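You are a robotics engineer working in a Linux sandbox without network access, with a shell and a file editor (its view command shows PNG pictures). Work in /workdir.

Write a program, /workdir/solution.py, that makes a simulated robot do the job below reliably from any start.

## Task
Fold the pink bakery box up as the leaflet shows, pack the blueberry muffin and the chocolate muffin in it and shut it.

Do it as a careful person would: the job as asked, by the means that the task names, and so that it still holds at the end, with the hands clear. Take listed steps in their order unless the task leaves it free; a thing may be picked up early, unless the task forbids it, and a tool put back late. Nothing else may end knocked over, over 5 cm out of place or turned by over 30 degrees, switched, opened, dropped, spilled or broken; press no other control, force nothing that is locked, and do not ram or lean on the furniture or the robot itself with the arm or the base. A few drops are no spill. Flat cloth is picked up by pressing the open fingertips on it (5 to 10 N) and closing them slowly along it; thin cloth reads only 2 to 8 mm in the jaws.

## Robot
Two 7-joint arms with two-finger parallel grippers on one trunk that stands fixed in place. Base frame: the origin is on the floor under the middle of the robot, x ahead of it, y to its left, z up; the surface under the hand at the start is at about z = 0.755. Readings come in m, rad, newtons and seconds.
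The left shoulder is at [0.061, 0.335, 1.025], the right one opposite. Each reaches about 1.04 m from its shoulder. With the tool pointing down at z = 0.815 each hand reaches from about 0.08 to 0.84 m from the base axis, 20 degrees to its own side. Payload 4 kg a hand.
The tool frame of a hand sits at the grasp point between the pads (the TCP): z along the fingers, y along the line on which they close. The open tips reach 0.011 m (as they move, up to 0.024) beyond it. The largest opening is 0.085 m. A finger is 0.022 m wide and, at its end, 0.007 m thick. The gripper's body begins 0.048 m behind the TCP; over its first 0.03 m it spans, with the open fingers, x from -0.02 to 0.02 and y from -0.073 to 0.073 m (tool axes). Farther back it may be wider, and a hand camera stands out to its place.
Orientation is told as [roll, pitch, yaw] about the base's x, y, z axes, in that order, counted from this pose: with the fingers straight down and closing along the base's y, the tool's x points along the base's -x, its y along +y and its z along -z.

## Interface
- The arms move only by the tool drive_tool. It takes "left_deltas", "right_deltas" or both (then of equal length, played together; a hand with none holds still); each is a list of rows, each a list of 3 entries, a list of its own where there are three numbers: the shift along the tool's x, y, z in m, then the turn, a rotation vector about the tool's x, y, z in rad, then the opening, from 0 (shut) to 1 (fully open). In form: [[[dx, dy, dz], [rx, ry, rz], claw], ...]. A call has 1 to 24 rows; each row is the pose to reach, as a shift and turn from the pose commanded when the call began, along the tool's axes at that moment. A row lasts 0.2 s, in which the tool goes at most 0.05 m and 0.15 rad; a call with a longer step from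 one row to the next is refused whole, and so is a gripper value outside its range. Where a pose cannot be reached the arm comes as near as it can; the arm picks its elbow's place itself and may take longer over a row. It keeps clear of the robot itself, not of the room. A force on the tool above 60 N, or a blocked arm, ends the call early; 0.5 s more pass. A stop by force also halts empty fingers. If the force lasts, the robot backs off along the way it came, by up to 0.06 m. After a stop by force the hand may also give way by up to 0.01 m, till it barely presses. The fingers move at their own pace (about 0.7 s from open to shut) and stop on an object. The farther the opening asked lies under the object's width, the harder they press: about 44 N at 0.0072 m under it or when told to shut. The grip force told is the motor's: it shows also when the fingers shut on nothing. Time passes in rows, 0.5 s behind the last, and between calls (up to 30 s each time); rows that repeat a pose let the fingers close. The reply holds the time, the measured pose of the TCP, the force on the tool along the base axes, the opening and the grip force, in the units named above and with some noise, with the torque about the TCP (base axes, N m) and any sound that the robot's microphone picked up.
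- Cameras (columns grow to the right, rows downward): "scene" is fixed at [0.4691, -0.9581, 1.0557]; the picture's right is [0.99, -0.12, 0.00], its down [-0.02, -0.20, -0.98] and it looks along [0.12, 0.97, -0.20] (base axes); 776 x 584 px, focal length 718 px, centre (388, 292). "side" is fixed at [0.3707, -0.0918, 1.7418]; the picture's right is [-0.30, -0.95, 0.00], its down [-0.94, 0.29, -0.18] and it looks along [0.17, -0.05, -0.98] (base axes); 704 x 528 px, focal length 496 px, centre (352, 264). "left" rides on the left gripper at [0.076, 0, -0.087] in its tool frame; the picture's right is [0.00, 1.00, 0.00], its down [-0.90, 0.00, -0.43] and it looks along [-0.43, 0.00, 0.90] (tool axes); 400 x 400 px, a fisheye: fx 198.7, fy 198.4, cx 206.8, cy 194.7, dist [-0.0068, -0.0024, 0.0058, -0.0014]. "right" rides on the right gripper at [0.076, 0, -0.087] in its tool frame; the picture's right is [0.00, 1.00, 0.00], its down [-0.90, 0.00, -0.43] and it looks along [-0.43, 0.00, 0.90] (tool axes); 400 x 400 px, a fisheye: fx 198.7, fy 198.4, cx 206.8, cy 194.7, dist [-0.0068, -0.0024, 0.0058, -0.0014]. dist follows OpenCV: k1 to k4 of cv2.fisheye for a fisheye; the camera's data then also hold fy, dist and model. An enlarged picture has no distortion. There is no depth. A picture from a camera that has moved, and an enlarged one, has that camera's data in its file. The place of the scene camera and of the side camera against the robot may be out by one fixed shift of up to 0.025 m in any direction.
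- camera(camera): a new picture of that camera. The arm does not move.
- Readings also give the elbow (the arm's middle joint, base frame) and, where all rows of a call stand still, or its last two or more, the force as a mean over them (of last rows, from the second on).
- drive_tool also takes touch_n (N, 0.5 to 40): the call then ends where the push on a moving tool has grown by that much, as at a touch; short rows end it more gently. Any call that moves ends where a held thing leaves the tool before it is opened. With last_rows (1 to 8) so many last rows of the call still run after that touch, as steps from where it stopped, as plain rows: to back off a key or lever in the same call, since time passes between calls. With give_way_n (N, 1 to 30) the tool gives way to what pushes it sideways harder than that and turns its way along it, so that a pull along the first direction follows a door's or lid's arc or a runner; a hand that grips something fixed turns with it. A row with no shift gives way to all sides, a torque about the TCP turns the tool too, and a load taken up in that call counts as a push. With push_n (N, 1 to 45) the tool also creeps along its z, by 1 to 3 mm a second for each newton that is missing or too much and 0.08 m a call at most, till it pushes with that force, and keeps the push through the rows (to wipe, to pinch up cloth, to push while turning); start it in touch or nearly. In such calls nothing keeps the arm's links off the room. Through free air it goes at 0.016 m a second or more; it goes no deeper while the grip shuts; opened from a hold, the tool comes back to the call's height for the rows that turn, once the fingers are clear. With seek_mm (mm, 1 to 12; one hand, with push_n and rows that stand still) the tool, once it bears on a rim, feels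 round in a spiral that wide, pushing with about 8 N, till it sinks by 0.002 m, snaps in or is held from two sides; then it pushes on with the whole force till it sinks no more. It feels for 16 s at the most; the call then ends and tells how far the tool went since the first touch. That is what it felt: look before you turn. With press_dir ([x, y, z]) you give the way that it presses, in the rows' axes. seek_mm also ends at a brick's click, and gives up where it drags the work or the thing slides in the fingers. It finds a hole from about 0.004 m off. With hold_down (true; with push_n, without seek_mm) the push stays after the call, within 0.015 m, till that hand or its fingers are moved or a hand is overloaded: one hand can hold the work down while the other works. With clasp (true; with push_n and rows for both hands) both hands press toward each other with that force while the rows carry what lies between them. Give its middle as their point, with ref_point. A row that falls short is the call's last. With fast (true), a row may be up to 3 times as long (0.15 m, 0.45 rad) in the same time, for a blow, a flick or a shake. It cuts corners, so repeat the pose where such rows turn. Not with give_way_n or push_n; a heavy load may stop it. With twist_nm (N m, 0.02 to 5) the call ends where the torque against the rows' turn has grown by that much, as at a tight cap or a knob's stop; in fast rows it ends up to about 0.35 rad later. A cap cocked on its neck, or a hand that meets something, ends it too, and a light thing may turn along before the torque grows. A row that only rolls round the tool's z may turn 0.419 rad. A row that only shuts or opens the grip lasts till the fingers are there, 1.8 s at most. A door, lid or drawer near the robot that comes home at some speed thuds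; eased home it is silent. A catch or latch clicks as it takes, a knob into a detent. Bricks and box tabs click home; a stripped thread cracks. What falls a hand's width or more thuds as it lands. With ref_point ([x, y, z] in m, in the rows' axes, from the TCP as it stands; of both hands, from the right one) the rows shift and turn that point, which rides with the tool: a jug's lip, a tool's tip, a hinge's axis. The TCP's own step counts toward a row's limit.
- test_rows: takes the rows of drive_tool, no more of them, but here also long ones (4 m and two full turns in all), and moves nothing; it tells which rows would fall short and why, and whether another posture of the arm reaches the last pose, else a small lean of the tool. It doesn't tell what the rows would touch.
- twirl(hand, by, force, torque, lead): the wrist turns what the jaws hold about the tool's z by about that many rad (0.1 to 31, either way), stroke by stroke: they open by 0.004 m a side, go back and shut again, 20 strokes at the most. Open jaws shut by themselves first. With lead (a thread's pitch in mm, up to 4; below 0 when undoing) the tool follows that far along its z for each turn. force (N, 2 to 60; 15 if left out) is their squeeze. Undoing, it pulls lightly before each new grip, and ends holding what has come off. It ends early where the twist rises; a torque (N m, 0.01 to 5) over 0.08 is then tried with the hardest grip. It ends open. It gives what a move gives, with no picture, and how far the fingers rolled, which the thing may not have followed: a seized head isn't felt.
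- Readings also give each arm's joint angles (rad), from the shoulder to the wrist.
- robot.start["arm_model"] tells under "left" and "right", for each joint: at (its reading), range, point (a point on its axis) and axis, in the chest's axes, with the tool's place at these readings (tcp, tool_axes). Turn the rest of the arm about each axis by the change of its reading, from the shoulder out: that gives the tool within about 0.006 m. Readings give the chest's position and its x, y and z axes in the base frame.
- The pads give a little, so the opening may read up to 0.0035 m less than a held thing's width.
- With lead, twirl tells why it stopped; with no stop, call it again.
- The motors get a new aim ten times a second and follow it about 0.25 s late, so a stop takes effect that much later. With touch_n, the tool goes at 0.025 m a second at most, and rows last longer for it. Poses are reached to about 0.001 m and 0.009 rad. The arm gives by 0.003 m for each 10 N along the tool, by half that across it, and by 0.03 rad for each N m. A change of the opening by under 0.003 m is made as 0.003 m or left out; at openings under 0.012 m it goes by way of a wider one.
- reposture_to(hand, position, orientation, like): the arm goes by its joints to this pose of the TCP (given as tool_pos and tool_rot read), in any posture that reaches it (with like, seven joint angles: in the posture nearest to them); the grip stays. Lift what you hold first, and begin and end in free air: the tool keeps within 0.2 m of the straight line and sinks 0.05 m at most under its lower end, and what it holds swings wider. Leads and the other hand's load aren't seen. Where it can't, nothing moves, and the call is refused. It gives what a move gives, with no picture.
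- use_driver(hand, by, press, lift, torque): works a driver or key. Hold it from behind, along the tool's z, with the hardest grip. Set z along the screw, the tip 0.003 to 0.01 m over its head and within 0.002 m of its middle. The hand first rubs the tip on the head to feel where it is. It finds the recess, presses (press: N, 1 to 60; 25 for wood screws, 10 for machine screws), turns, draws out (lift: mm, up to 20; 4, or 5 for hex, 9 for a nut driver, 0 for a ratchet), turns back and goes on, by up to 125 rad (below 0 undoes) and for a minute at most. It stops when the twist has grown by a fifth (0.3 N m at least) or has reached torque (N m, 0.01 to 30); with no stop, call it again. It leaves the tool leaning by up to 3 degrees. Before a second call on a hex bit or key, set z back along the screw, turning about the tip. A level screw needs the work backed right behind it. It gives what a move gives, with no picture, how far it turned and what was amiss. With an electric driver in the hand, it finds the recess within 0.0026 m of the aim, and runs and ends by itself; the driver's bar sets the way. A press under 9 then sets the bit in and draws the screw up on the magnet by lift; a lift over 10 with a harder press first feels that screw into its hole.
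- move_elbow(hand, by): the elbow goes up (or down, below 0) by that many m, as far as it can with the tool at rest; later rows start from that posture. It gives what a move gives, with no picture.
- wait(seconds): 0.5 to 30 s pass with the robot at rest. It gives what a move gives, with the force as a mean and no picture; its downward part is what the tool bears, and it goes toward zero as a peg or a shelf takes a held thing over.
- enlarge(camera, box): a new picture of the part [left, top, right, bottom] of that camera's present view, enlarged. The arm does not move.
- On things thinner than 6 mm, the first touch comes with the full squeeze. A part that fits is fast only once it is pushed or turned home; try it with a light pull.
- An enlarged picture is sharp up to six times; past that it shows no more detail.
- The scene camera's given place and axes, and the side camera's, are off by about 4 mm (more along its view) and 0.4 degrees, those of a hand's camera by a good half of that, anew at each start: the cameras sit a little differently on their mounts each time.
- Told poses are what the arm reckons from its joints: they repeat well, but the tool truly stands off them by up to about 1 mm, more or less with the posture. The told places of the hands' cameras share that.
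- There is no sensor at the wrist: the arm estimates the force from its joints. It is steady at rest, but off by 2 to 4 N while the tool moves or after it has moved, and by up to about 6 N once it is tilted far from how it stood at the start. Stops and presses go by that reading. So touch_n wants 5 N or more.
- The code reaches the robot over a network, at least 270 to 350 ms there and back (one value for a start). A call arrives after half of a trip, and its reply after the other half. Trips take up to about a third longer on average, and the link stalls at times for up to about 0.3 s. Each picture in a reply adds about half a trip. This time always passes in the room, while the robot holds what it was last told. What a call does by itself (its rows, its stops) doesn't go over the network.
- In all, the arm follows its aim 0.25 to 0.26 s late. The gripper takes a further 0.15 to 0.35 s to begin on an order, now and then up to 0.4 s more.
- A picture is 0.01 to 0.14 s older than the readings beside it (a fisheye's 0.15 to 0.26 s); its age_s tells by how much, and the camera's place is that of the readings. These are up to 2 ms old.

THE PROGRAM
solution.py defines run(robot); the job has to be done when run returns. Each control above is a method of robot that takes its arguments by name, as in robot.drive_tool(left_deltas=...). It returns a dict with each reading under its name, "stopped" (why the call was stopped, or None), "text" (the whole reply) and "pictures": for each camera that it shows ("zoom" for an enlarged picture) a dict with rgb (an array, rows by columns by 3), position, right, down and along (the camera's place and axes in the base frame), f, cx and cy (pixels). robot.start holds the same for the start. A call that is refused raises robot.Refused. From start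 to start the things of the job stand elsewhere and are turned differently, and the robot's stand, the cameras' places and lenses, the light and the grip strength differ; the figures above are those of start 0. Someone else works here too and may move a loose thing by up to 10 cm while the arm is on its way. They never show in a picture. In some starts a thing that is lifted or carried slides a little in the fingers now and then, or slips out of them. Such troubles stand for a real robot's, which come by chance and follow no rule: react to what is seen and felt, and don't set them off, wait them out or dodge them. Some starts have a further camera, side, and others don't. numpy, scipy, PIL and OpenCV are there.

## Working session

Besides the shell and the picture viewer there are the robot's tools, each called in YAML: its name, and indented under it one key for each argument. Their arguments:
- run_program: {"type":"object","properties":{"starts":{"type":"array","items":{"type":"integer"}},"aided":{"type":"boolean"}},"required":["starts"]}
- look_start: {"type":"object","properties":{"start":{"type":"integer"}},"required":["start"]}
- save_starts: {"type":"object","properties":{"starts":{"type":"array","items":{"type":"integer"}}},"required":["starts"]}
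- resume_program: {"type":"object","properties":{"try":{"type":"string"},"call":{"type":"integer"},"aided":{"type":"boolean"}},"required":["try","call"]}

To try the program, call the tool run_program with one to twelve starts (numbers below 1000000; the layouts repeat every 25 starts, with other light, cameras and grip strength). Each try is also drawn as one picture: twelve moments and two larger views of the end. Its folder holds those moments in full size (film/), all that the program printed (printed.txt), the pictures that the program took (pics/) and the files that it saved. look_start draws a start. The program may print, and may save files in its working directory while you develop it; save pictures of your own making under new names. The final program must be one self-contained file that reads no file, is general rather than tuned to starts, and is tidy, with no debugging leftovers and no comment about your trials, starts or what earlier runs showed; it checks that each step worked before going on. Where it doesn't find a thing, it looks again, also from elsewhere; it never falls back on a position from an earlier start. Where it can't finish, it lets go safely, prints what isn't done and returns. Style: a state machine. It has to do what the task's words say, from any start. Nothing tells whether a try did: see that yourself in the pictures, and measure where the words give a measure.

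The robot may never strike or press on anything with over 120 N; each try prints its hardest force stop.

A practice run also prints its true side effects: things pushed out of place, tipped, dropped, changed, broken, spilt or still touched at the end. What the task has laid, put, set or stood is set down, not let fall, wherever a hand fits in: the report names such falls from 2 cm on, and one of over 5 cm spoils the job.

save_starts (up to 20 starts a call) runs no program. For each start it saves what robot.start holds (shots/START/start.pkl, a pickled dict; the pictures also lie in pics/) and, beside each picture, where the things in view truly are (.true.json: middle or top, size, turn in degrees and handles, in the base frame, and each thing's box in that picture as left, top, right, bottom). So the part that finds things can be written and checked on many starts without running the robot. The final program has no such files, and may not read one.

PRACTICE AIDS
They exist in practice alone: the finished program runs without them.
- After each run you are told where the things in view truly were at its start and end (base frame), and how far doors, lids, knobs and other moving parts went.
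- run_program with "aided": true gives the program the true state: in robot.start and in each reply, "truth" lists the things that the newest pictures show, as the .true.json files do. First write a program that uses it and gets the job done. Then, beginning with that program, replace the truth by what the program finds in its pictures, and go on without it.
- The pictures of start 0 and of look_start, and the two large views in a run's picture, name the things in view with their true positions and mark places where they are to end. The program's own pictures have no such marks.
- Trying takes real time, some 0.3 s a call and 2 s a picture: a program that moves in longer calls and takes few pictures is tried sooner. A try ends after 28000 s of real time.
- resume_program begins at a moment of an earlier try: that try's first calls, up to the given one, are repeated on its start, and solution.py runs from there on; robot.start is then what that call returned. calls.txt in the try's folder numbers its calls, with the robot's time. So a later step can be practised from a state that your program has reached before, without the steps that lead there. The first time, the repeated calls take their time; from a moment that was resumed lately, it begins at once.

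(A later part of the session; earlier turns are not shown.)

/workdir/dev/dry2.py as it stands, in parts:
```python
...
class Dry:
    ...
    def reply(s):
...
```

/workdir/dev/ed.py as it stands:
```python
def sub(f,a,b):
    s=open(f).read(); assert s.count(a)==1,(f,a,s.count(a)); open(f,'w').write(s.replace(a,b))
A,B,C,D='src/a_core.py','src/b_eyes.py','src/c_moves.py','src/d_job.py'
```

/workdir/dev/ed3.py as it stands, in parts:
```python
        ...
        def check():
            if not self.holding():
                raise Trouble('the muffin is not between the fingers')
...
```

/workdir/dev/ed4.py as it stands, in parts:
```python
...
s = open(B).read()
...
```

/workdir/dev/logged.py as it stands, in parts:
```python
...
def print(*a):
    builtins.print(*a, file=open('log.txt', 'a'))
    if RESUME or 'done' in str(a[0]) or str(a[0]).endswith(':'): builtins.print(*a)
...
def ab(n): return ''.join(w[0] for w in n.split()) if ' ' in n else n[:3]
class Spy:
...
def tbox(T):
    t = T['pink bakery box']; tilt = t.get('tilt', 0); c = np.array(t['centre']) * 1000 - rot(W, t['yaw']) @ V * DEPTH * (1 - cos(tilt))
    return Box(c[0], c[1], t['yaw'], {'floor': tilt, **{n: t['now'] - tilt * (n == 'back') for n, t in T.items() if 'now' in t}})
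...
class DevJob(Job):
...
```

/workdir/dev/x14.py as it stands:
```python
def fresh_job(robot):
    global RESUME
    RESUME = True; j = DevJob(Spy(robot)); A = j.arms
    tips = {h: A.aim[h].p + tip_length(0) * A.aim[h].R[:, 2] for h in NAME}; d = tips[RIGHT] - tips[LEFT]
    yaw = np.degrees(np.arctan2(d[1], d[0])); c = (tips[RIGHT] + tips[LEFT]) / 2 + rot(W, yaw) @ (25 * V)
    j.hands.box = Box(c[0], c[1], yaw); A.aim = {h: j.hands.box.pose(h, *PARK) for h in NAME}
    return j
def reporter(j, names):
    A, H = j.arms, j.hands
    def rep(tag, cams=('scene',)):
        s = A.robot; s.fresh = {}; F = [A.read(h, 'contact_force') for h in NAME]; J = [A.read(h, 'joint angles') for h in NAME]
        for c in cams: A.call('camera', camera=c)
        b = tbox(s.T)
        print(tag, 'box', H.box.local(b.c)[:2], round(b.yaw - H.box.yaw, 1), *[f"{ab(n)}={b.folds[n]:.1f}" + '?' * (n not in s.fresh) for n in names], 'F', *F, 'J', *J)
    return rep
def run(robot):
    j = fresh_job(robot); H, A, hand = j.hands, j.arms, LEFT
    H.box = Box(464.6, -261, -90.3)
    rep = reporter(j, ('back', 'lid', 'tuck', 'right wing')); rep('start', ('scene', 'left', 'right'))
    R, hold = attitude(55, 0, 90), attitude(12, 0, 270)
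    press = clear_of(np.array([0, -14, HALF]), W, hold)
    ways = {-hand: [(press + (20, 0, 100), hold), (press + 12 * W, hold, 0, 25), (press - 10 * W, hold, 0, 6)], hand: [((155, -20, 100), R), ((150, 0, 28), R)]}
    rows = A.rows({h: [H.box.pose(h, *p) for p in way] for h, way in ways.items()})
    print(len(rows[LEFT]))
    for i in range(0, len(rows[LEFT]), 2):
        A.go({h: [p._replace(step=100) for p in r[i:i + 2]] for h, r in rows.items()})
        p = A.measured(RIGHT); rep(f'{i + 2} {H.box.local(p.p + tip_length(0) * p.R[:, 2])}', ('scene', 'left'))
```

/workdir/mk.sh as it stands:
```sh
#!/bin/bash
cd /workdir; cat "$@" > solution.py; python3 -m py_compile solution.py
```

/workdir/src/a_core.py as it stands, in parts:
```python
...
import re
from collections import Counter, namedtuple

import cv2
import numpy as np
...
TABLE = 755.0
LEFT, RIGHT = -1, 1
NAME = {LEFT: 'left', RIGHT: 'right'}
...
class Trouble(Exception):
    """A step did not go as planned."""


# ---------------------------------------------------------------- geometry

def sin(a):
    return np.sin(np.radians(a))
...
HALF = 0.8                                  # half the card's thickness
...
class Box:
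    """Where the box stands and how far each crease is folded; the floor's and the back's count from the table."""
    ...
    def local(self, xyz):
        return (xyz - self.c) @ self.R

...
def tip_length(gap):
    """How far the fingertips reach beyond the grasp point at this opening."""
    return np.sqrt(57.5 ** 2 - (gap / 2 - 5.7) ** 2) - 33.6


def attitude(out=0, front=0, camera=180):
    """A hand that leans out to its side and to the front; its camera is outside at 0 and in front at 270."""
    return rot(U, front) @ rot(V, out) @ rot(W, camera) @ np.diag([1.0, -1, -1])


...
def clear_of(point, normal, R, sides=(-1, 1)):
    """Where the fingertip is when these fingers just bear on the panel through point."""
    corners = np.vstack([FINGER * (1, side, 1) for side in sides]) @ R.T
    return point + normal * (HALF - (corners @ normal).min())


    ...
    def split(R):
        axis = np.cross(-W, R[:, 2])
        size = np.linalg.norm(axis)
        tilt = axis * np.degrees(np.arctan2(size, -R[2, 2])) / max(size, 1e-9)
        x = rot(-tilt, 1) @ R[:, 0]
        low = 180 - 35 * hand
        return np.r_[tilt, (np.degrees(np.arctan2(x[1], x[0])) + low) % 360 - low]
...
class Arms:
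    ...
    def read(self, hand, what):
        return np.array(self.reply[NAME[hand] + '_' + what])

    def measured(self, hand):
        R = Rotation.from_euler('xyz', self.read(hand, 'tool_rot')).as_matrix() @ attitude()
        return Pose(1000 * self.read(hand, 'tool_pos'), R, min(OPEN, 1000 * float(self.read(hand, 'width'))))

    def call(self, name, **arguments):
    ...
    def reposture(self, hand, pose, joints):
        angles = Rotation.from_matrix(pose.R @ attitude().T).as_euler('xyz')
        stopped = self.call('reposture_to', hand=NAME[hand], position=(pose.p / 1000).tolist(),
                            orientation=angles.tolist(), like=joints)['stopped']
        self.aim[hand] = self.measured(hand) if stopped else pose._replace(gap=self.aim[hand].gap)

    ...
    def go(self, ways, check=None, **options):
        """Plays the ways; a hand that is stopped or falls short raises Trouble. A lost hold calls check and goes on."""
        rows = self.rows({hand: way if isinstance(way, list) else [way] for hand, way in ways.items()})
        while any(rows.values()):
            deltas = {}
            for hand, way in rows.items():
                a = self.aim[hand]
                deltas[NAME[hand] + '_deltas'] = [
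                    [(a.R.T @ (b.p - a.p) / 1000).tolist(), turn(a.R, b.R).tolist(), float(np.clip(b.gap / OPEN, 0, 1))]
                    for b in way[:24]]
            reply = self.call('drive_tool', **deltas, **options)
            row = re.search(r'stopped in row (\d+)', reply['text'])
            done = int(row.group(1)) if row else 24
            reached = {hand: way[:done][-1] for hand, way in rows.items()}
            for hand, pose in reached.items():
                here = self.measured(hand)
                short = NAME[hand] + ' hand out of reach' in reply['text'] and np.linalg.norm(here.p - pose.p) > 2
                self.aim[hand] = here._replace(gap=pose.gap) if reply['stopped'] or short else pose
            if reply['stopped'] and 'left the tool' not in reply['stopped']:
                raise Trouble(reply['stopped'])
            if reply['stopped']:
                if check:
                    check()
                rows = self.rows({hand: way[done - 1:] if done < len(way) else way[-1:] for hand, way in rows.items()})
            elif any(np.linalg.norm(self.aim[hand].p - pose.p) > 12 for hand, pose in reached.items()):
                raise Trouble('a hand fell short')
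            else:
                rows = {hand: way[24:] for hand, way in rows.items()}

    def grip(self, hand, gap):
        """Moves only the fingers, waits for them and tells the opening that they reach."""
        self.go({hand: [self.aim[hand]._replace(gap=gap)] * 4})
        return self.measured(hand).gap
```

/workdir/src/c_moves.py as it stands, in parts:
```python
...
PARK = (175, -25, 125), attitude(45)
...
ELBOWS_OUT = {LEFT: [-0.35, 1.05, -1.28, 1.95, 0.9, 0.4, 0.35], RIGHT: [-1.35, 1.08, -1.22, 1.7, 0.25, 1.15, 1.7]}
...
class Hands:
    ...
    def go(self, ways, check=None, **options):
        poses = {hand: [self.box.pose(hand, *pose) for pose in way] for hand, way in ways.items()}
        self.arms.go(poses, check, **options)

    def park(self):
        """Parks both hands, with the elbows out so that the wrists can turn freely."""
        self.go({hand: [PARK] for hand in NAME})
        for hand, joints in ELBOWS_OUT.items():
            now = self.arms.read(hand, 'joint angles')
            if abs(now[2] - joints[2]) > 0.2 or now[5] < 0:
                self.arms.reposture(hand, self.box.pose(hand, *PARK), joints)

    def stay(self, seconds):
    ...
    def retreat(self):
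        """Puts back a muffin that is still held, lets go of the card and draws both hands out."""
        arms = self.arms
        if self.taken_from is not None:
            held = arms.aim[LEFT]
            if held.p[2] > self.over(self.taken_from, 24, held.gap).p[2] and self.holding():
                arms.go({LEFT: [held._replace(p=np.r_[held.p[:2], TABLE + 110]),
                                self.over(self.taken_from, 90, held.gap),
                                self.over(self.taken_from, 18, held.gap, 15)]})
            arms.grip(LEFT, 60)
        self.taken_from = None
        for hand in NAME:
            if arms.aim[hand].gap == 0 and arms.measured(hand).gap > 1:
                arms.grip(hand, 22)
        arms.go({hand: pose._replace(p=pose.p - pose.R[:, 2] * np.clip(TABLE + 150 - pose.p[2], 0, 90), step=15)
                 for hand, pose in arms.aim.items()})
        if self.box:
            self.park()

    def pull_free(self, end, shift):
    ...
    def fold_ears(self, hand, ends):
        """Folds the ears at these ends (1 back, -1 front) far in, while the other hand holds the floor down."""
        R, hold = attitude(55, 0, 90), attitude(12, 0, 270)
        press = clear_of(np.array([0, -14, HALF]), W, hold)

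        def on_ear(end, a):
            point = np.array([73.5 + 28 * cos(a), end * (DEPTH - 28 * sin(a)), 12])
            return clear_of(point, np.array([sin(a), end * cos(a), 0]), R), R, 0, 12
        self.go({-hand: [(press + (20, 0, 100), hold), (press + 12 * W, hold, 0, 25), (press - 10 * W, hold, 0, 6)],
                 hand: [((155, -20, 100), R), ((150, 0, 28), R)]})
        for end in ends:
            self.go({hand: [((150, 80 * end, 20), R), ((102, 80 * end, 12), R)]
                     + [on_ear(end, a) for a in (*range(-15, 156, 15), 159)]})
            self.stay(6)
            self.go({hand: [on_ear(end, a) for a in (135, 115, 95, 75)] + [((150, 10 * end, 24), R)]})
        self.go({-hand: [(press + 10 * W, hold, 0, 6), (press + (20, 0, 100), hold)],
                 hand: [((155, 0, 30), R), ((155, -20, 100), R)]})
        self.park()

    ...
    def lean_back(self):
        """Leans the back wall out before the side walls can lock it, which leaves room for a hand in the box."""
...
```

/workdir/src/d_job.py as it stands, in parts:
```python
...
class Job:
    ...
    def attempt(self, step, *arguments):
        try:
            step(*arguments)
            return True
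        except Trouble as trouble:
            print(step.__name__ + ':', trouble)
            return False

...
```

View /workdir/pics/f302.png

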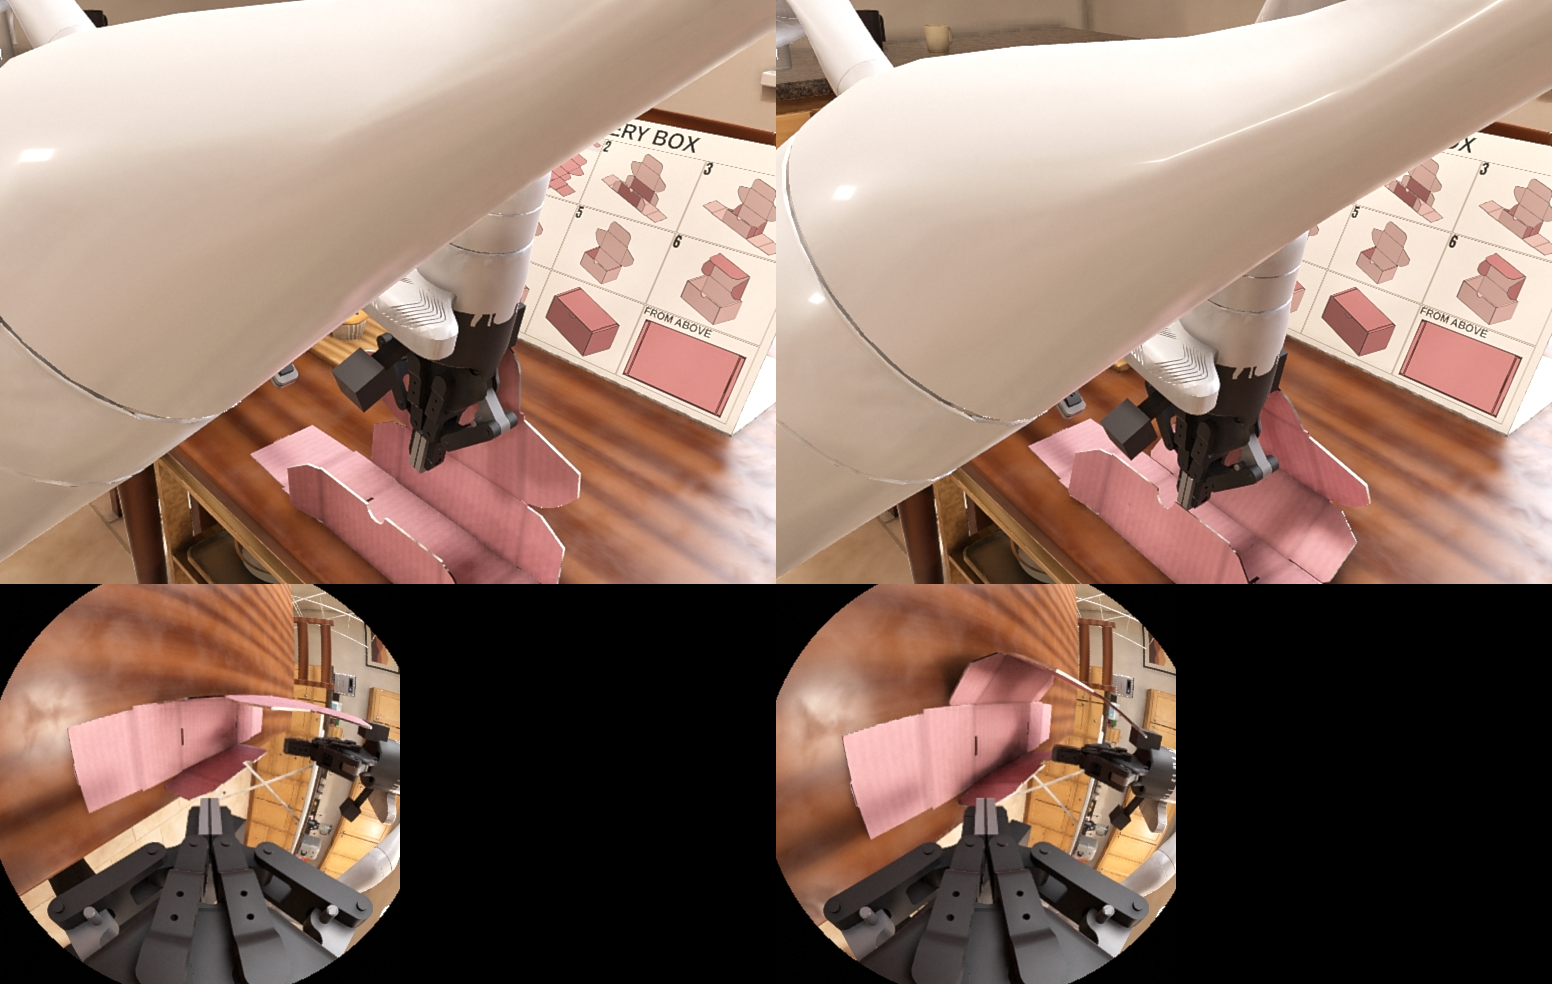

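```bash
cd /workdir && cat dev/ed.py && PYTHONPATH=dev python3 - <<'E'
from ed import *
sub(C, """        R, hold = attitude(55, 0, 90), attitude(12, 0, 270)
        press = clear_of(np.array([0, -14, HALF]), W, hold)
""", """        R, hold = attitude(55, 0, 90), attitude(12, 7, 270)
        press = clear_of(np.array([0, -12, HALF]), W, hold)
        clear_of_lid = press - 100 * hold[:, 2], hold
""")
sub(C, """{-hand: [(press + (20, 0, 100), hold), (press + 12 * W, hold, 0, 25), (press - 10 * W, hold, 0, 6)],""",
       """{-hand: [clear_of_lid, (press + 12 * W, hold, 0, 25), (press - 10 * W, hold, 0, 6)],""")
sub(C, """        self.go({-hand: [(press + 10 * W, hold, 0, 6), (press + (20, 0, 100), hold)],
                 hand: [((155, 0, 30), R), ((155, -20, 100), R)]})""",
       """        self.go({-hand: [(press + 10 * W, hold, 0, 6), clear_of_lid], hand: [((155, 0, 30), R), ((155, -20, 100), R)]})""")
E
sed -i '/^def run/,$d' dev/x14.py && cat >> dev/x14.py <<'E'
def run(robot):
    j = fresh_job(robot); H, A, hand = j.hands, j.arms, LEFT
    H.box = Box(464.6 + 10, -261, -90.3); true = Box(464.6, -261, -90.3)
    rep = reporter(j, ('back', 'lid', 'tuck', 'front', 'left front ear', 'left back ear', 'right front ear', 'right back ear')); rep('start', ('scene', 'left', 'right'))
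    R, hold = attitude(55, 0, 90), attitude(12, 7, 270); press = clear_of(np.array([0, -12, HALF]), W, hold)
    H.go({-hand: [(press - 100 * hold[:, 2], hold), (press + 12 * W, hold, 0, 25)], hand: [((155, -20, 100), R)]}); rep('down, 10 mm nearer the lid', ('scene', 'left'))
    H.go({-hand: [(press - 100 * hold[:, 2], hold)]}); H.box = true; H.park()
    for hand in (LEFT, RIGHT):
        H.fold_ears(hand, [-1, 1]); rep(NAME[hand], ('scene', 'left', 'right'))
    H.lean_back(); rep('leant', ('scene', 'left', 'right'))
E
./mk.sh src/*.py dev/logged.py dev/x14.py; awk 'length>120' src/*.py
```

```text
def sub(f,a,b):
    s=open(f).read(); assert s.count(a)==1,(f,a,s.count(a)); open(f,'w').write(s.replace(a,b))
A,B,C,D='src/a_core.py','src/b_eyes.py','src/c_moves.py','src/d_job.py'
```

resume_program:
  try: "080_start302"
  call: 62
  aided: true

```text
start 302: the program ran to its end; ended at 284 s after 40 calls; force stops 0; side effects: none; picture: runs/084_start302/film.png
truly, at the start (base frame, m): pink bakery box middle [0.542, -0.097, 0.756], turned -108.0 degrees; blueberry muffin middle [0.65, 0.066, 0.789], turned 179.0 degrees; pink bakery box inside top [0.546, -0.099, 0.757], turned -108.0 degrees; chocolate muffin middle [0.651, 0.165, 0.788], turned -141.0 degrees; pink bakery box left inner wall middle [0.596, 0.067, 0.756], turned to -0.1 degrees (shut 90.0, open 0.0); muffin board middle [0.65, 0.115, 0.762], turned -1.0 degrees; pink bakery box left wall top middle [0.585, 0.036, 0.756], turned to -0.1 degrees (shut 90.0, open 0.0); pink bakery box left front ear middle [0.502, 0.013, 0.756], turned to -0.0 degrees (shut 90.0, open 0.0); pink bakery box left outer wall middle [0.575, 0.004, 0.756], turned to 0.0 degrees (shut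 90.0, open 0.0); pink bakery box left back ear middle [0.639, -0.032, 0.756], turned to 0.0 degrees (shut 90.0, open 0.0); pink bakery box right front ear middle [0.444, -0.162, 0.756], turned to -0.0 degrees (shut 90.0, open 0.0); pink bakery box right wall top middle [0.498, -0.231, 0.756], turned to 0.0 degrees (shut 90.0, open 0.0); pink bakery box front wall middle [0.472, -0.074, 0.756], turned to -0.0 degrees (shut 90.0, open 0.0); pink bakery box right inner wall middle [0.488, -0.262, 0.756], turned to 0.0 degrees (shut 90.0, open 0.0); pink bakery box right outer wall middle [0.509, -0.199, 0.756], turned to -0.0 degrees (shut 90.0, open 0.0); pink bakery box right back ear middle [0.582, -0.207, 0.756], turned to -0.0 degrees (shut 90.0, open 0.0)
truly, at the end (base frame, m): pink bakery box middle [0.463, -0.261, 0.756], turned -90.0 degrees; blueberry muffin middle [0.65, 0.065, 0.787], turned 179.0 degrees; pink bakery box inside top [0.467, -0.261, 0.757], turned -90.0 degrees; chocolate muffin middle [0.651, 0.165, 0.787], turned -141.0 degrees; pink bakery box right inner wall middle [0.462, -0.434, 0.756], turned to 0.2 degrees (shut 90.0, open 0.0); pink bakery box left inner wall middle [0.464, -0.088, 0.756], turned to -0.0 degrees (shut 90.0, open 0.0); pink bakery box right wall top middle [0.462, -0.401, 0.756], turned to 0.2 degrees (shut 90.0, open 0.0); pink bakery box left wall top middle [0.464, -0.121, 0.756], turned to 0.0 degrees (shut 90.0, open 0.0); pink bakery box right lid wing middle [0.546, -0.352, 0.852], turned to 0.9 degrees (shut 90.0, open 0.0); pink bakery box left lid wing middle [0.548, -0.171, 0.852], turned to 0.1 degrees (shut 90.0, open 0.0); pink bakery box left front ear middle [0.438, -0.188, 0.785], turned to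 90.9 degrees (shut 90.0, open 0.0); pink bakery box right front ear middle [0.437, -0.334, 0.785], turned to 91.7 degrees (shut 90.0, open 0.0); pink bakery box right outer wall middle [0.462, -0.368, 0.756], turned to 0.0 degrees (shut 90.0, open 0.0); pink bakery box left outer wall middle [0.464, -0.154, 0.756], turned to 0.0 degrees (shut 90.0, open 0.0); pink bakery box right back ear middle [0.503, -0.335, 0.79], turned to 89.2 degrees (shut 90.0, open 0.0); pink bakery box left back ear middle [0.504, -0.187, 0.79], turned to 88.5 degrees (shut 90.0, open 0.0)
truly, parts that move: pink bakery box left inner wall turns from 90 (shut) to 0 (open) degrees: -0.1 at the start, -0.1 to -0 on the way, -0 at the end; pink bakery box left wall top turns from 90 (shut) to 0 (open) degrees: -0.1 at the start, -0.1 to 0 on the way, 0 at the end; pink bakery box left front ear turns from 90 (shut) to 0 (open) degrees: -0 at the start, -12.8 to 154.1 on the way, 90.9 at the end; pink bakery box left outer wall turns from 90 (shut) to 0 (open) degrees: 0 at the start, 0 to 0.1 on the way, 0 at the end; pink bakery box left back ear turns from 90 (shut) to 0 (open) degrees: 0 at the start, -0.6 to 152.9 on the way, 88.5 at the end; pink bakery box right front ear turns from 90 (shut) to 0 (open) degrees: -0 at the start, -12.8 to 157.1 on the way, 91.7 at the end; pink bakery box right wall top turns from 90 (shut) to 0 (open) degrees: 0 at the start, 0 to 0.2 on the way, 0.2 at the end; pink bakery box front wall turns from 90 (shut) to 0 (open) degrees: -0 at the start, -0 to 90 on the way, 89 at the end
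start box [ 0.1 -9.6] 0.3 bac=0.0? lid=0.0? tuc=0.0? fro=0.0? lfe=-12.8 lbe=-0.6 rfe=-12.8 rbe=-0.6 F [ 1.5 -1.1  0. ] [-0.1 -1.6  1.2] J [-0.3  1.  -1.2  1.9  0.9  0.3  0.2] [-1.3  1.1 -1.1  1.5  0.2  1.3  1.8]
down, 10 mm nearer the lid box [ 0.1 -9.6] 0.3 bac=84.0 lid=10.1 tuc=0.0? fro=88.5 lfe=-12.8 lbe=-0.6 rfe=-12.8 rbe=-0.6 F [ 1.5 -1.8  0.3] [-0.5 -0.5  0.1] J [-0.3  1.1 -1.1  1.9  0.3  0.1 -0.5] [-0.7  0.9 -1.1  2.1  1.1  0.7  2.1]
left box [ 0.  -0.6] 0.3 bac=77.0? lid=10.1? tuc=0.5? fro=80.2? lfe=91.0 lbe=88.6 rfe=-12.8 rbe=-0.6 F [ 0.9 -1.6 -0.2] [-2.1 -0.4  2. ] J [-0.3  1.1 -1.3  1.9  0.9  0.4  0.3] [-1.3  1.1 -1.1  1.6  0.2  1.3  1.8]
right box [-0.   0.4] 0.3 bac=77.8? lid=10.1? tuc=0.5? fro=80.6? lfe=91.0 lbe=88.6 rfe=91.7 rbe=89.2 F [ 0.7 -1.9 -0.2] [-1.1 -0.9  0.2] J [-0.3  1.1 -1.3  1.9  0.9  0.4  0.3] [-1.3  1.1 -1.1  1.6  0.2  1.3  1.8]
leant box [ 0.  -1.6] 0.3 bac=62.9? lid=10.1? tuc=0.5? fro=89.0? lfe=90.9 lbe=88.5 rfe=91.7 rbe=89.2 F [-0.4 -1.6 -0.3] [-2.3 -1.1  0.7] J [-0.3  1.1 -1.3  1.9  0.9  0.4  0.3] [-1.3  1.1 -1.1  1.6  0.2  1.3  1.8]
```

```bash
cd /workdir && cat > dev/x16.py <<'E'
def run(robot):
    global RESUME
    RESUME = True; j = DevJob(Spy(robot)); A = j.arms; s = A.robot; H = j.hands
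    print([l for l in robot.start['text'].split('\n') if not re.match(r'(left|right)_|chest|time_s', l)])
    for c in ('scene', 'left', 'right'): A.call('camera', camera=c)
    b = tbox(s.T); print('true', b.x, b.y, b.yaw, {ab(k): round(v) for k, v in b.folds.items() if v}); H.box = b
    def where():
        for h in NAME:
            p = A.measured(h); print(h, 'tip', b.local(p.p + tip_length(0) * p.R[:, 2]), 'z', b.R.T @ p.R[:, 2] * 100, A.read(h, 'contact_force'), A.read(h, 'joint angles'))
    where(); j.attempt(H.retreat); where()
E
PYTHONPATH=dev python3 - <<'E'
from ed import *
sub(C, """        arms.go({hand: pose._replace(p=pose.p - pose.R[:, 2] * np.clip(TABLE + 150 - pose.p[2], 0, 90), step=15)
                 for hand, pose in arms.aim.items()})
        if self.box:
            self.park()
""", """        try:
            self.draw_out(lambda pose: -pose.R[:, 2])
        except Trouble:
            self.draw_out(lambda pose: W)
        if self.box:
            self.park()

    def draw_out(self, direction):
        self.arms.go({hand: pose._replace(p=pose.p + direction(pose) * np.clip(TABLE + 150 - pose.p[2], 0, 90), step=15)
                      for hand, pose in self.arms.aim.items()})
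""")
E
./mk.sh src/*.py dev/logged.py dev/x16.py; awk 'length>120' src/*.py
```

```text
(no output)
```

resume_program:
  try: "080_start302"
  call: 81
  aided: true

```text
start 302: the program ran to its end; ended at 270 s after 5 calls; force stops 0; side effects: none; picture: runs/085_start302/film.png
truly, at the start (base frame, m): pink bakery box middle [0.542, -0.097, 0.756], turned -108.0 degrees; blueberry muffin middle [0.65, 0.066, 0.789], turned 179.0 degrees; pink bakery box inside top [0.546, -0.099, 0.757], turned -108.0 degrees; chocolate muffin middle [0.651, 0.165, 0.788], turned -141.0 degrees; pink bakery box left inner wall middle [0.596, 0.067, 0.756], turned to -0.1 degrees (shut 90.0, open 0.0); muffin board middle [0.65, 0.115, 0.762], turned -1.0 degrees; pink bakery box left wall top middle [0.585, 0.036, 0.756], turned to -0.1 degrees (shut 90.0, open 0.0); pink bakery box left front ear middle [0.502, 0.013, 0.756], turned to -0.0 degrees (shut 90.0, open 0.0); pink bakery box left outer wall middle [0.575, 0.004, 0.756], turned to 0.0 degrees (shut 90.0, open 0.0); pink bakery box left back ear middle [0.639, -0.032, 0.756], turned to 0.0 degrees (shut 90.0, open 0.0); pink bakery box right front ear middle [0.444, -0.162, 0.756], turned to -0.0 degrees (shut 90.0, open 0.0); pink bakery box right wall top middle [0.498, -0.231, 0.756], turned to 0.0 degrees (shut 90.0, open 0.0); pink bakery box front wall middle [0.472, -0.074, 0.756], turned to -0.0 degrees (shut 90.0, open 0.0); pink bakery box right inner wall middle [0.488, -0.262, 0.756], turned to 0.0 degrees (shut 90.0, open 0.0); pink bakery box right outer wall middle [0.509, -0.199, 0.756], turned to -0.0 degrees (shut 90.0, open 0.0); pink bakery box right back ear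 middle [0.582, -0.207, 0.756], turned to -0.0 degrees (shut 90.0, open 0.0)
truly, at the end (base frame, m): pink bakery box middle [0.434, -0.255, 0.756], turned -78.0 degrees; blueberry muffin middle [0.65, 0.065, 0.787], turned 179.0 degrees; pink bakery box inside top [0.438, -0.254, 0.757], turned -78.0 degrees; chocolate muffin middle [0.651, 0.165, 0.787], turned -141.0 degrees; pink bakery box left front ear middle [0.376, -0.175, 0.786], turned to 26.0 degrees (shut 90.0, open 0.0); pink bakery box front wall middle [0.387, -0.265, 0.786], turned to 81.0 degrees (shut 90.0, open 0.0); pink bakery box left outer wall middle [0.412, -0.15, 0.756], turned to 0.0 degrees (shut 90.0, open 0.0); pink bakery box right lid wing middle [0.57, -0.318, 0.826], turned to 1.3 degrees (shut 90.0, open 0.0); pink bakery box left wall top middle [0.405, -0.118, 0.756], turned to 0.0 degrees (shut 90.0, open 0.0); pink bakery box left inner wall middle [0.398, -0.086, 0.756], turned to -0.0 degrees (shut 90.0, open 0.0); pink bakery box left back ear middle [0.48, -0.151, 0.774], turned to 5.0 degrees (shut 90.0, open 0.0); pink bakery box right back ear middle [0.52, -0.331, 0.772], turned to 0.1 degrees (shut 90.0, open 0.0); pink bakery box left lid wing middle [0.524, -0.146, 0.831], turned to 27.1 degrees (shut 90.0, open 0.0); pink bakery box right inner wall middle [0.471, -0.424, 0.756], turned to 0.1 degrees (shut 90.0, open 0.0); pink bakery box back wall middle [0.502, -0.24, 0.774], turned to 34.5 degrees (shut 90.0, open 0.0); pink bakery box right wall top middle [0.464, -0.392, 0.756], turned to 0.2 degrees (shut 90.0, open 0.0)
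truly, parts that move: pink bakery box left inner wall turns from 90 (shut) to 0 (open) degrees: -0.1 at the start, -0.1 to -0 on the way, -0 at the end; pink bakery box left wall top turns from 90 (shut) to 0 (open) degrees: -0.1 at the start, -0.1 to 0 on the way, 0 at the end; pink bakery box left front ear turns from 90 (shut) to 0 (open) degrees: -0 at the start, -12.8 to 26 on the way, 26 at the end; pink bakery box left outer wall turns from 90 (shut) to 0 (open) degrees: 0 at the start, 0 to 0.4 on the way, 0 at the end; pink bakery box left back ear turns from 90 (shut) to 0 (open) degrees: 0 at the start, -0.6 to 16.3 on the way, 5 at the end; pink bakery box right front ear turns from 90 (shut) to 0 (open) degrees: -0 at the start, -12.8 to -0 on the way, -12.8 at the end; pink bakery box right wall top turns from 90 (shut) to 0 (open) degrees: 0 at the start, 0 to 0.2 on the way, 0.2 at the end; pink bakery box front wall turns from 90 (shut) to 0 (open) degrees: -0 at the start, -0 to 88.6 on the way, 81 at the end
["left hand out of reach, approached as far as the arm can: row 21 (row 21: the arm would meet the robot's body; short by 0.004 m and 0.052 rad)", "left joints allow a turn about the tool's z of: [0.0, -6.283]", "right joints allow a turn about the tool's z of: [2.793, -4.363]"]
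true 434.0 -255.0 -78.0 {'fro': 81, 'bac': 34, 'lfe': 26, 'lbe': 5, 'lw': 27, 'rbe': 0, 'rw': 1, 'rt': 0, 'ri': 0}
-1 tip [-69.1 -37.3  94.5] z [ 46.2  62.3 -63.1] [-0.8 -0.8  1.5] [ 1.6  0.8  0.4  1.9 -1.4 -0.4  3.1]
1 tip [174.   99.3 119.6] z [-70.5   0.1 -70.9] [-1.5 -1.7  1. ] [-0.6  1.  -0.3  1.  -0.3  1.6 -0.6]
  TXT 4 ["left hand out of reach, approached as far as the arm can: row 1 (row 1: the arm would meet the robot's body; short by 0.009 m and 0.0 rad)"]
  TXT 5 ["left hand out of reach, approached as far as the arm can: row 1 (row 1: the arm would meet the robot's body; short by 0.013 m and 0.0 rad)"]
retreat: a hand fell short
-1 tip [-71.4 -39.8  96.9] z [ 46.1  62.3 -63.2] [-0.4 -1.4  1.1] [ 1.7  0.8  0.4  1.9 -1.4 -0.4  3.1]
1 tip [177.5  99.  124.4] z [-70.6   0.5 -70.9] [-2.5 -0.4  0.5] [-0.6  1.  -0.3  1.  -0.4  1.6 -0.6]
```

```bash
cd /workdir && PYTHONPATH=dev python3 - <<'E'
from ed import *
sub(C, """        try:
            self.draw_out(lambda pose: -pose.R[:, 2])
        except Trouble:
            self.draw_out(lambda pose: W)
        if self.box:
            self.park()

    def draw_out(self, direction):
        self.arms.go({hand: pose._replace(p=pose.p + direction(pose) * np.clip(TABLE + 150 - pose.p[2], 0, 90), step=15)
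                      for hand, pose in self.arms.aim.items()})
""", """        with suppress(OutOfReach):
            arms.go({hand: pose._replace(p=pose.p - pose.R[:, 2] * np.clip(TABLE + 150 - pose.p[2], 0, 90), step=15)
                     for hand, pose in arms.aim.items()})
        if self.box:
            self.park()
""")
sub(C, """        self.go({hand: [PARK] for hand in NAME})
        for hand, joints in ELBOWS_OUT.items():
            now = self.arms.read(hand, 'joint angles')
            if abs(now[2] - joints[2]) > 0.2 or now[5] < 0:
                self.arms.reposture(hand, self.box.pose(hand, *PARK), joints)
""", """        with suppress(OutOfReach):
            self.go({hand: [PARK] for hand in NAME})
        for hand, joints in ELBOWS_OUT.items():
            now, goal = self.arms.read(hand, 'joint angles'), self.box.pose(hand, *PARK)
            if abs(now[2] - joints[2]) > 0.2 or now[5] < 0 or np.linalg.norm(self.arms.aim[hand].p - goal.p) > 12:
                self.arms.reposture(hand, goal, joints)
""")
sub(A, """    \"\"\"A step did not go as planned.\"\"\"
""", """    \"\"\"A step did not go as planned.\"\"\"


class OutOfReach(Trouble):
    \"\"\"A hand fell short of its pose.\"\"\"
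""")
sub(A, "raise Trouble('a hand fell short')", "raise OutOfReach('a hand fell short')")
sub(A, "from collections import Counter, namedtuple\n", "from collections import Counter, namedtuple\nfrom contextlib import suppress\n")
E
./mk.sh src/*.py dev/logged.py dev/x16.py; awk 'length>120' src/*.py
```

```text
(no output)
```

resume_program:
  try: "080_start302"
  call: 81
  aided: true

```text
start 302: the program ran to its end; ended at 278 s after 6 calls; force stops 0; side effects: none; picture: runs/086_start302/film.png
truly, at the start (base frame, m): pink bakery box middle [0.542, -0.097, 0.756], turned -108.0 degrees; blueberry muffin middle [0.65, 0.066, 0.789], turned 179.0 degrees; pink bakery box inside top [0.546, -0.099, 0.757], turned -108.0 degrees; chocolate muffin middle [0.651, 0.165, 0.788], turned -141.0 degrees; pink bakery box left inner wall middle [0.596, 0.067, 0.756], turned to -0.1 degrees (shut 90.0, open 0.0); muffin board middle [0.65, 0.115, 0.762], turned -1.0 degrees; pink bakery box left wall top middle [0.585, 0.036, 0.756], turned to -0.1 degrees (shut 90.0, open 0.0); pink bakery box left front ear middle [0.502, 0.013, 0.756], turned to -0.0 degrees (shut 90.0, open 0.0); pink bakery box left outer wall middle [0.575, 0.004, 0.756], turned to 0.0 degrees (shut 90.0, open 0.0); pink bakery box left back ear middle [0.639, -0.032, 0.756], turned to 0.0 degrees (shut 90.0, open 0.0); pink bakery box right front ear middle [0.444, -0.162, 0.756], turned to -0.0 degrees (shut 90.0, open 0.0); pink bakery box right wall top middle [0.498, -0.231, 0.756], turned to 0.0 degrees (shut 90.0, open 0.0); pink bakery box front wall middle [0.472, -0.074, 0.756], turned to -0.0 degrees (shut 90.0, open 0.0); pink bakery box right inner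 wall middle [0.488, -0.262, 0.756], turned to 0.0 degrees (shut 90.0, open 0.0); pink bakery box right outer wall middle [0.509, -0.199, 0.756], turned to -0.0 degrees (shut 90.0, open 0.0); pink bakery box right back ear middle [0.582, -0.207, 0.756], turned to -0.0 degrees (shut 90.0, open 0.0)
truly, at the end (base frame, m): pink bakery box middle [0.434, -0.255, 0.756], turned -78.0 degrees; blueberry muffin middle [0.65, 0.065, 0.787], turned 179.0 degrees; pink bakery box inside top [0.438, -0.254, 0.757], turned -78.0 degrees; chocolate muffin middle [0.651, 0.165, 0.787], turned -141.0 degrees; pink bakery box right inner wall middle [0.471, -0.424, 0.756], turned to 0.1 degrees (shut 90.0, open 0.0); pink bakery box left inner wall middle [0.398, -0.086, 0.756], turned to -0.0 degrees (shut 90.0, open 0.0); pink bakery box right wall top middle [0.464, -0.392, 0.756], turned to 0.2 degrees (shut 90.0, open 0.0); pink bakery box right front ear middle [0.403, -0.355, 0.784], turned to -12.8 degrees (shut 90.0, open 0.0); pink bakery box left front ear middle [0.376, -0.175, 0.786], turned to 26.0 degrees (shut 90.0, open 0.0); pink bakery box left wall top middle [0.405, -0.118, 0.756], turned to 0.0 degrees (shut 90.0, open 0.0); pink bakery box right outer wall middle [0.457, -0.359, 0.756], turned to 0.0 degrees (shut 90.0, open 0.0); pink bakery box left outer wall middle [0.412, -0.15, 0.756], turned to 0.0 degrees (shut 90.0, open 0.0); pink bakery box right back ear middle [0.52, -0.331, 0.772], turned to 0.1 degrees (shut 90.0, open 0.0); pink bakery box left back ear middle [0.48, -0.151, 0.774], turned to 5.0 degrees (shut 90.0, open 0.0); pink bakery box left lid wing middle [0.524, -0.146, 0.831], turned to 27.1 degrees (shut 90.0, open 0.0); pink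 bakery box right lid wing middle [0.57, -0.318, 0.826], turned to 1.3 degrees (shut 90.0, open 0.0)
truly, parts that move: pink bakery box left inner wall turns from 90 (shut) to 0 (open) degrees: -0.1 at the start, -0.1 to -0 on the way, -0 at the end; pink bakery box left wall top turns from 90 (shut) to 0 (open) degrees: -0.1 at the start, -0.1 to 0 on the way, 0 at the end; pink bakery box left front ear turns from 90 (shut) to 0 (open) degrees: -0 at the start, -0 to 26 on the way, 26 at the end; pink bakery box left outer wall turns from 90 (shut) to 0 (open) degrees: 0 at the start, 0 to 0 on the way, 0 at the end; pink bakery box left back ear turns from 90 (shut) to 0 (open) degrees: 0 at the start, 0 to 5 on the way, 5 at the end; pink bakery box right front ear turns from 90 (shut) to 0 (open) degrees: -0 at the start, -12.8 to -0 on the way, -12.8 at the end; pink bakery box right wall top turns from 90 (shut) to 0 (open) degrees: 0 at the start, 0 to 0.2 on the way, 0.2 at the end; pink bakery box front wall turns from 90 (shut) to 0 (open) degrees: -0 at the start, -0 to 81 on the way, 81 at the end
["left hand out of reach, approached as far as the arm can: row 21 (row 21: the arm would meet the robot's body; short by 0.004 m and 0.052 rad)", "left joints allow a turn about the tool's z of: [0.0, -6.283]", "right joints allow a turn about the tool's z of: [2.793, -4.363]"]
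true 434.0 -255.0 -78.0 {'fro': 81, 'bac': 34, 'lfe': 26, 'lbe': 5, 'lw': 27, 'rbe': 0, 'rw': 1, 'rt': 0, 'ri': 0}
-1 tip [-69.1 -37.3  94.5] z [ 46.2  62.3 -63.1] [-0.8 -0.8  1.5] [ 1.6  0.8  0.4  1.9 -1.4 -0.4  3.1]
1 tip [174.   99.3 119.6] z [-70.5   0.1 -70.9] [-1.5 -1.7  1. ] [-0.6  1.  -0.3  1.  -0.3  1.6 -0.6]
  TXT 4 ["left hand out of reach, approached as far as the arm can: row 1 (row 1: the arm would meet the robot's body; short by 0.009 m and 0.0 rad)"]
   reposture 6 left [0.047, 0.625, -0.792, 2.213, 0.463, -0.173, 0.281]
-1 tip [-174.6  -24.8  124.5] z [ 70.5   0.5 -70.9] [ 0.7 -1.6  0. ] [ 0.   0.6 -0.8  2.2  0.5 -0.2  0.3]
1 tip [168.9 -25.3 118.9] z [-71.1   0.1 -70.3] [ 0.  -1.2  0.4] [-1.2  1.1 -1.1  1.4  0.3  1.4  1.9]
```

```bash
cd /workdir && grep -h "out of reach" runs/*/log.txt runs/*/printed.txt 2>/dev/null | sed 's/^ *TXT [0-9]* //' | cut -c1-260 | sed 's/[0-9]\.[0-9]*/#/g; s/rows\? [0-9, -]*/row N /g' | sort | uniq -c | sort -rn | head -20; echo; grep "out of reach" runs/0[5-7]*/log.txt | cut -c1-250 | tail -12
```

```text
     13 ['left hand out of reach, approached as far as the arm can: row N (row N : joint 4 at its end (1 is at the shoulder); short by # m and # rad)']
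      7 ["left hand out of reach, approached as far as the arm can: row N (row N : the arm would meet the robot's body; short by # m and # rad)"]
      4 ["left hand out of reach, approached as far as the arm can: row N (row N : the arm would meet the robot's body; short by # m and # rad)", "left joints allow a turn about the tool's z of: [#, -#]", "right joints allow a turn about the tool's z of
      4     if 'out of reach' in r['text'] and s.strict: raise RuntimeError('reach')
      2 ['left hand out of reach, approached as far as the arm can: row N (row N : joint 7 at its end (1 is at the shoulder); short by # m and # rad)']
      2 ['left hand out of reach, approached as far as the arm can: row N (row N : joint 6, 7 at its end (1 is at the shoulder); short by # m and # rad)']
      2   TXT ['right hand out of reach, approached as far as the arm can: row N (row N : joint 6, 7 at its end (1 is at the shoulder); short by # m and # rad)']
      1 ['right hand out of reach, approached as far as the arm can: row N (row N : joint 6, 7 at its end (1 is at the shoulder); short by # m and # rad)']
      1 ['right hand out of reach, approached as far as the arm can: row N (row N : joint 4 at its end (1 is at the shoulder); short by # m and # rad)']
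      1   TXT ['right hand out of reach, approached as far as the arm can: row N (row N : the arm would meet the other arm; short by # m and # rad)']
      1   TXT ['right hand out of reach, approached as far as the arm can: row N (row N : joint 4 at its end (1 is at the shoulder); short by # m and # rad)']
      1   TXT ['left hand out of reach, approached as far as the arm can: row N (row N : joint 6, 7 at its end (1 is at the shoulder); short by # m and # rad)']
      1   TXT ['left hand out of reach, approached as far as the arm can: row N (row N : joint 4 at its end (1 is at the shoulder); short by # m and # rad)']
      1     if 'out of reach' in r['text'] and name == 'drive_tool': raise RuntimeError('reach')

runs/061_start57/log.txt:  TXT 170 ['left hand out of reach, approached as far as the arm can: row 20 (row 20: joint 4 at its end (1 is at the shoulder); short by 0.007 m and 0.017 rad)']
runs/061_start57/log.txt:  TXT 182 ['left hand out of reach, approached as far as the arm can: row 21 (row 21: joint 4 at its end (1 is at the shoulder); short by 0.042 m and 0.087 rad)']
runs/061_start57/log.txt:  TXT 194 ['left hand out of reach, approached as far as the arm can: row 21 (row 21: joint 4 at its end (1 is at the shoulder); short by 0.042 m and 0.087 rad)']
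runs/061_start57/log.txt:  TXT 206 ['left hand out of reach, approached as far as the arm can: row 21 (row 21: joint 4 at its end (1 is at the shoulder); short by 0.042 m and 0.07 rad)']
runs/061_start57/log.txt:  TXT 219 ['left hand out of reach, approached as far as the arm can: row 21 (row 21: joint 4 at its end (1 is at the shoulder); short by 0.042 m and 0.07 rad)']
runs/061_start73/log.txt:  TXT 18 ['left hand out of reach, approached as far as the arm can: row 9 (row 9: joint 4 at its end (1 is at the shoulder); short by 0.016 m and 0.07 rad)']
runs/061_start73/log.txt:  TXT 36 ['left hand out of reach, approached as far as the arm can: row 9 (row 9: joint 4 at its end (1 is at the shoulder); short by 0.016 m and 0.07 rad)']
runs/061_start73/log.txt:  TXT 54 ['left hand out of reach, approached as far as the arm can: row 9 (row 9: joint 4 at its end (1 is at the shoulder); short by 0.016 m and 0.07 rad)']
runs/061_start73/log.txt:  TXT 72 ['left hand out of reach, approached as far as the arm can: row 9 (row 9: joint 4 at its end (1 is at the shoulder); short by 0.016 m and 0.07 rad)']
runs/061_start73/log.txt:  TXT 90 ['left hand out of reach, approached as far as the arm can: row 9 (row 9: joint 4 at its end (1 is at the shoulder); short by 0.016 m and 0.07 rad)']
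runs/061_start73/log.txt:  TXT 108 ['left hand out of reach, approached as far as the arm can: row 9 (row 9: joint 4 at its end (1 is at the shoulder); short by 0.016 m and 0.07 rad)']
runs/069_start207/log.txt:  TXT 257 ['left hand out of reach, approached as far as the arm can: row 7 (row 7: joint 4 at its end (1 is at the shoulder); short by 0.012 m and 0.052 rad)']
```

```bash
cd /workdir && PYTHONPATH=dev python3 - <<'E'
from ed import *
s=open(A).read()
i=s.index("            reply = self.call('drive_tool', **deltas, **options)"); j=s.index("    def grip(self, hand, gap):")
s=s[:i]+'''            reply = self.call('drive_tool', **deltas, **options)
            stopped, ended = reply['stopped'], re.search(r'(?:stopped in|as the arm can:) row (\\d+)', reply['text'])
            done = int(ended.group(1)) if ended else 24
            reached = {hand: way[:done][-1] for hand, way in rows.items()}
            for hand, pose in reached.items():
                astray = stopped or NAME[hand] + ' hand out of reach' in reply['text']
                self.aim[hand] = self.measured(hand)._replace(gap=pose.gap) if astray else pose
            if stopped and 'left the tool' not in stopped:
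                raise Trouble(stopped)
            if stopped and check:
                check()
            if not stopped and any(np.linalg.norm(self.aim[hand].p - pose.p) > 12 for hand, pose in reached.items()):
                raise OutOfReach('a hand fell short')
            rows = {hand: [reached[hand]] * bool(stopped) + way[done:] for hand, way in rows.items()}
            if ended or stopped:
                rows = self.rows(rows)

'''+s[j:]
open(A,'w').write(s)
E
sed -n '/    def go(self, ways, check=None/,/def grip/p' src/a_core.py; ./mk.sh src/*.py dev/logged.py dev/x16.py; awk 'length>120' src/*.py
```

```text
    def go(self, ways, check=None, **options):
        """Plays the ways; a hand that is stopped or falls short raises Trouble. A lost hold calls check and goes on."""
        rows = self.rows({hand: way if isinstance(way, list) else [way] for hand, way in ways.items()})
        while any(rows.values()):
            deltas = {}
            for hand, way in rows.items():
                a = self.aim[hand]
                deltas[NAME[hand] + '_deltas'] = [
                    [(a.R.T @ (b.p - a.p) / 1000).tolist(), turn(a.R, b.R).tolist(), float(np.clip(b.gap / OPEN, 0, 1))]
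                    for b in way[:24]]
            reply = self.call('drive_tool', **deltas, **options)
            stopped, ended = reply['stopped'], re.search(r'(?:stopped in|as the arm can:) row (\d+)', reply['text'])
            done = int(ended.group(1)) if ended else 24
            reached = {hand: way[:done][-1] for hand, way in rows.items()}
            for hand, pose in reached.items():
                astray = stopped or NAME[hand] + ' hand out of reach' in reply['text']
                self.aim[hand] = self.measured(hand)._replace(gap=pose.gap) if astray else pose
            if stopped and 'left the tool' not in stopped:
                raise Trouble(stopped)
            if stopped and check:
                check()
            if not stopped and any(np.linalg.norm(self.aim[hand].p - pose.p) > 12 for hand, pose in reached.items()):
                raise OutOfReach('a hand fell short')
            rows = {hand: [reached[hand]] * bool(stopped) + way[done:] for hand, way in rows.items()}
            if ended or stopped:
                rows = self.rows(rows)

    def grip(self, hand, gap):
```

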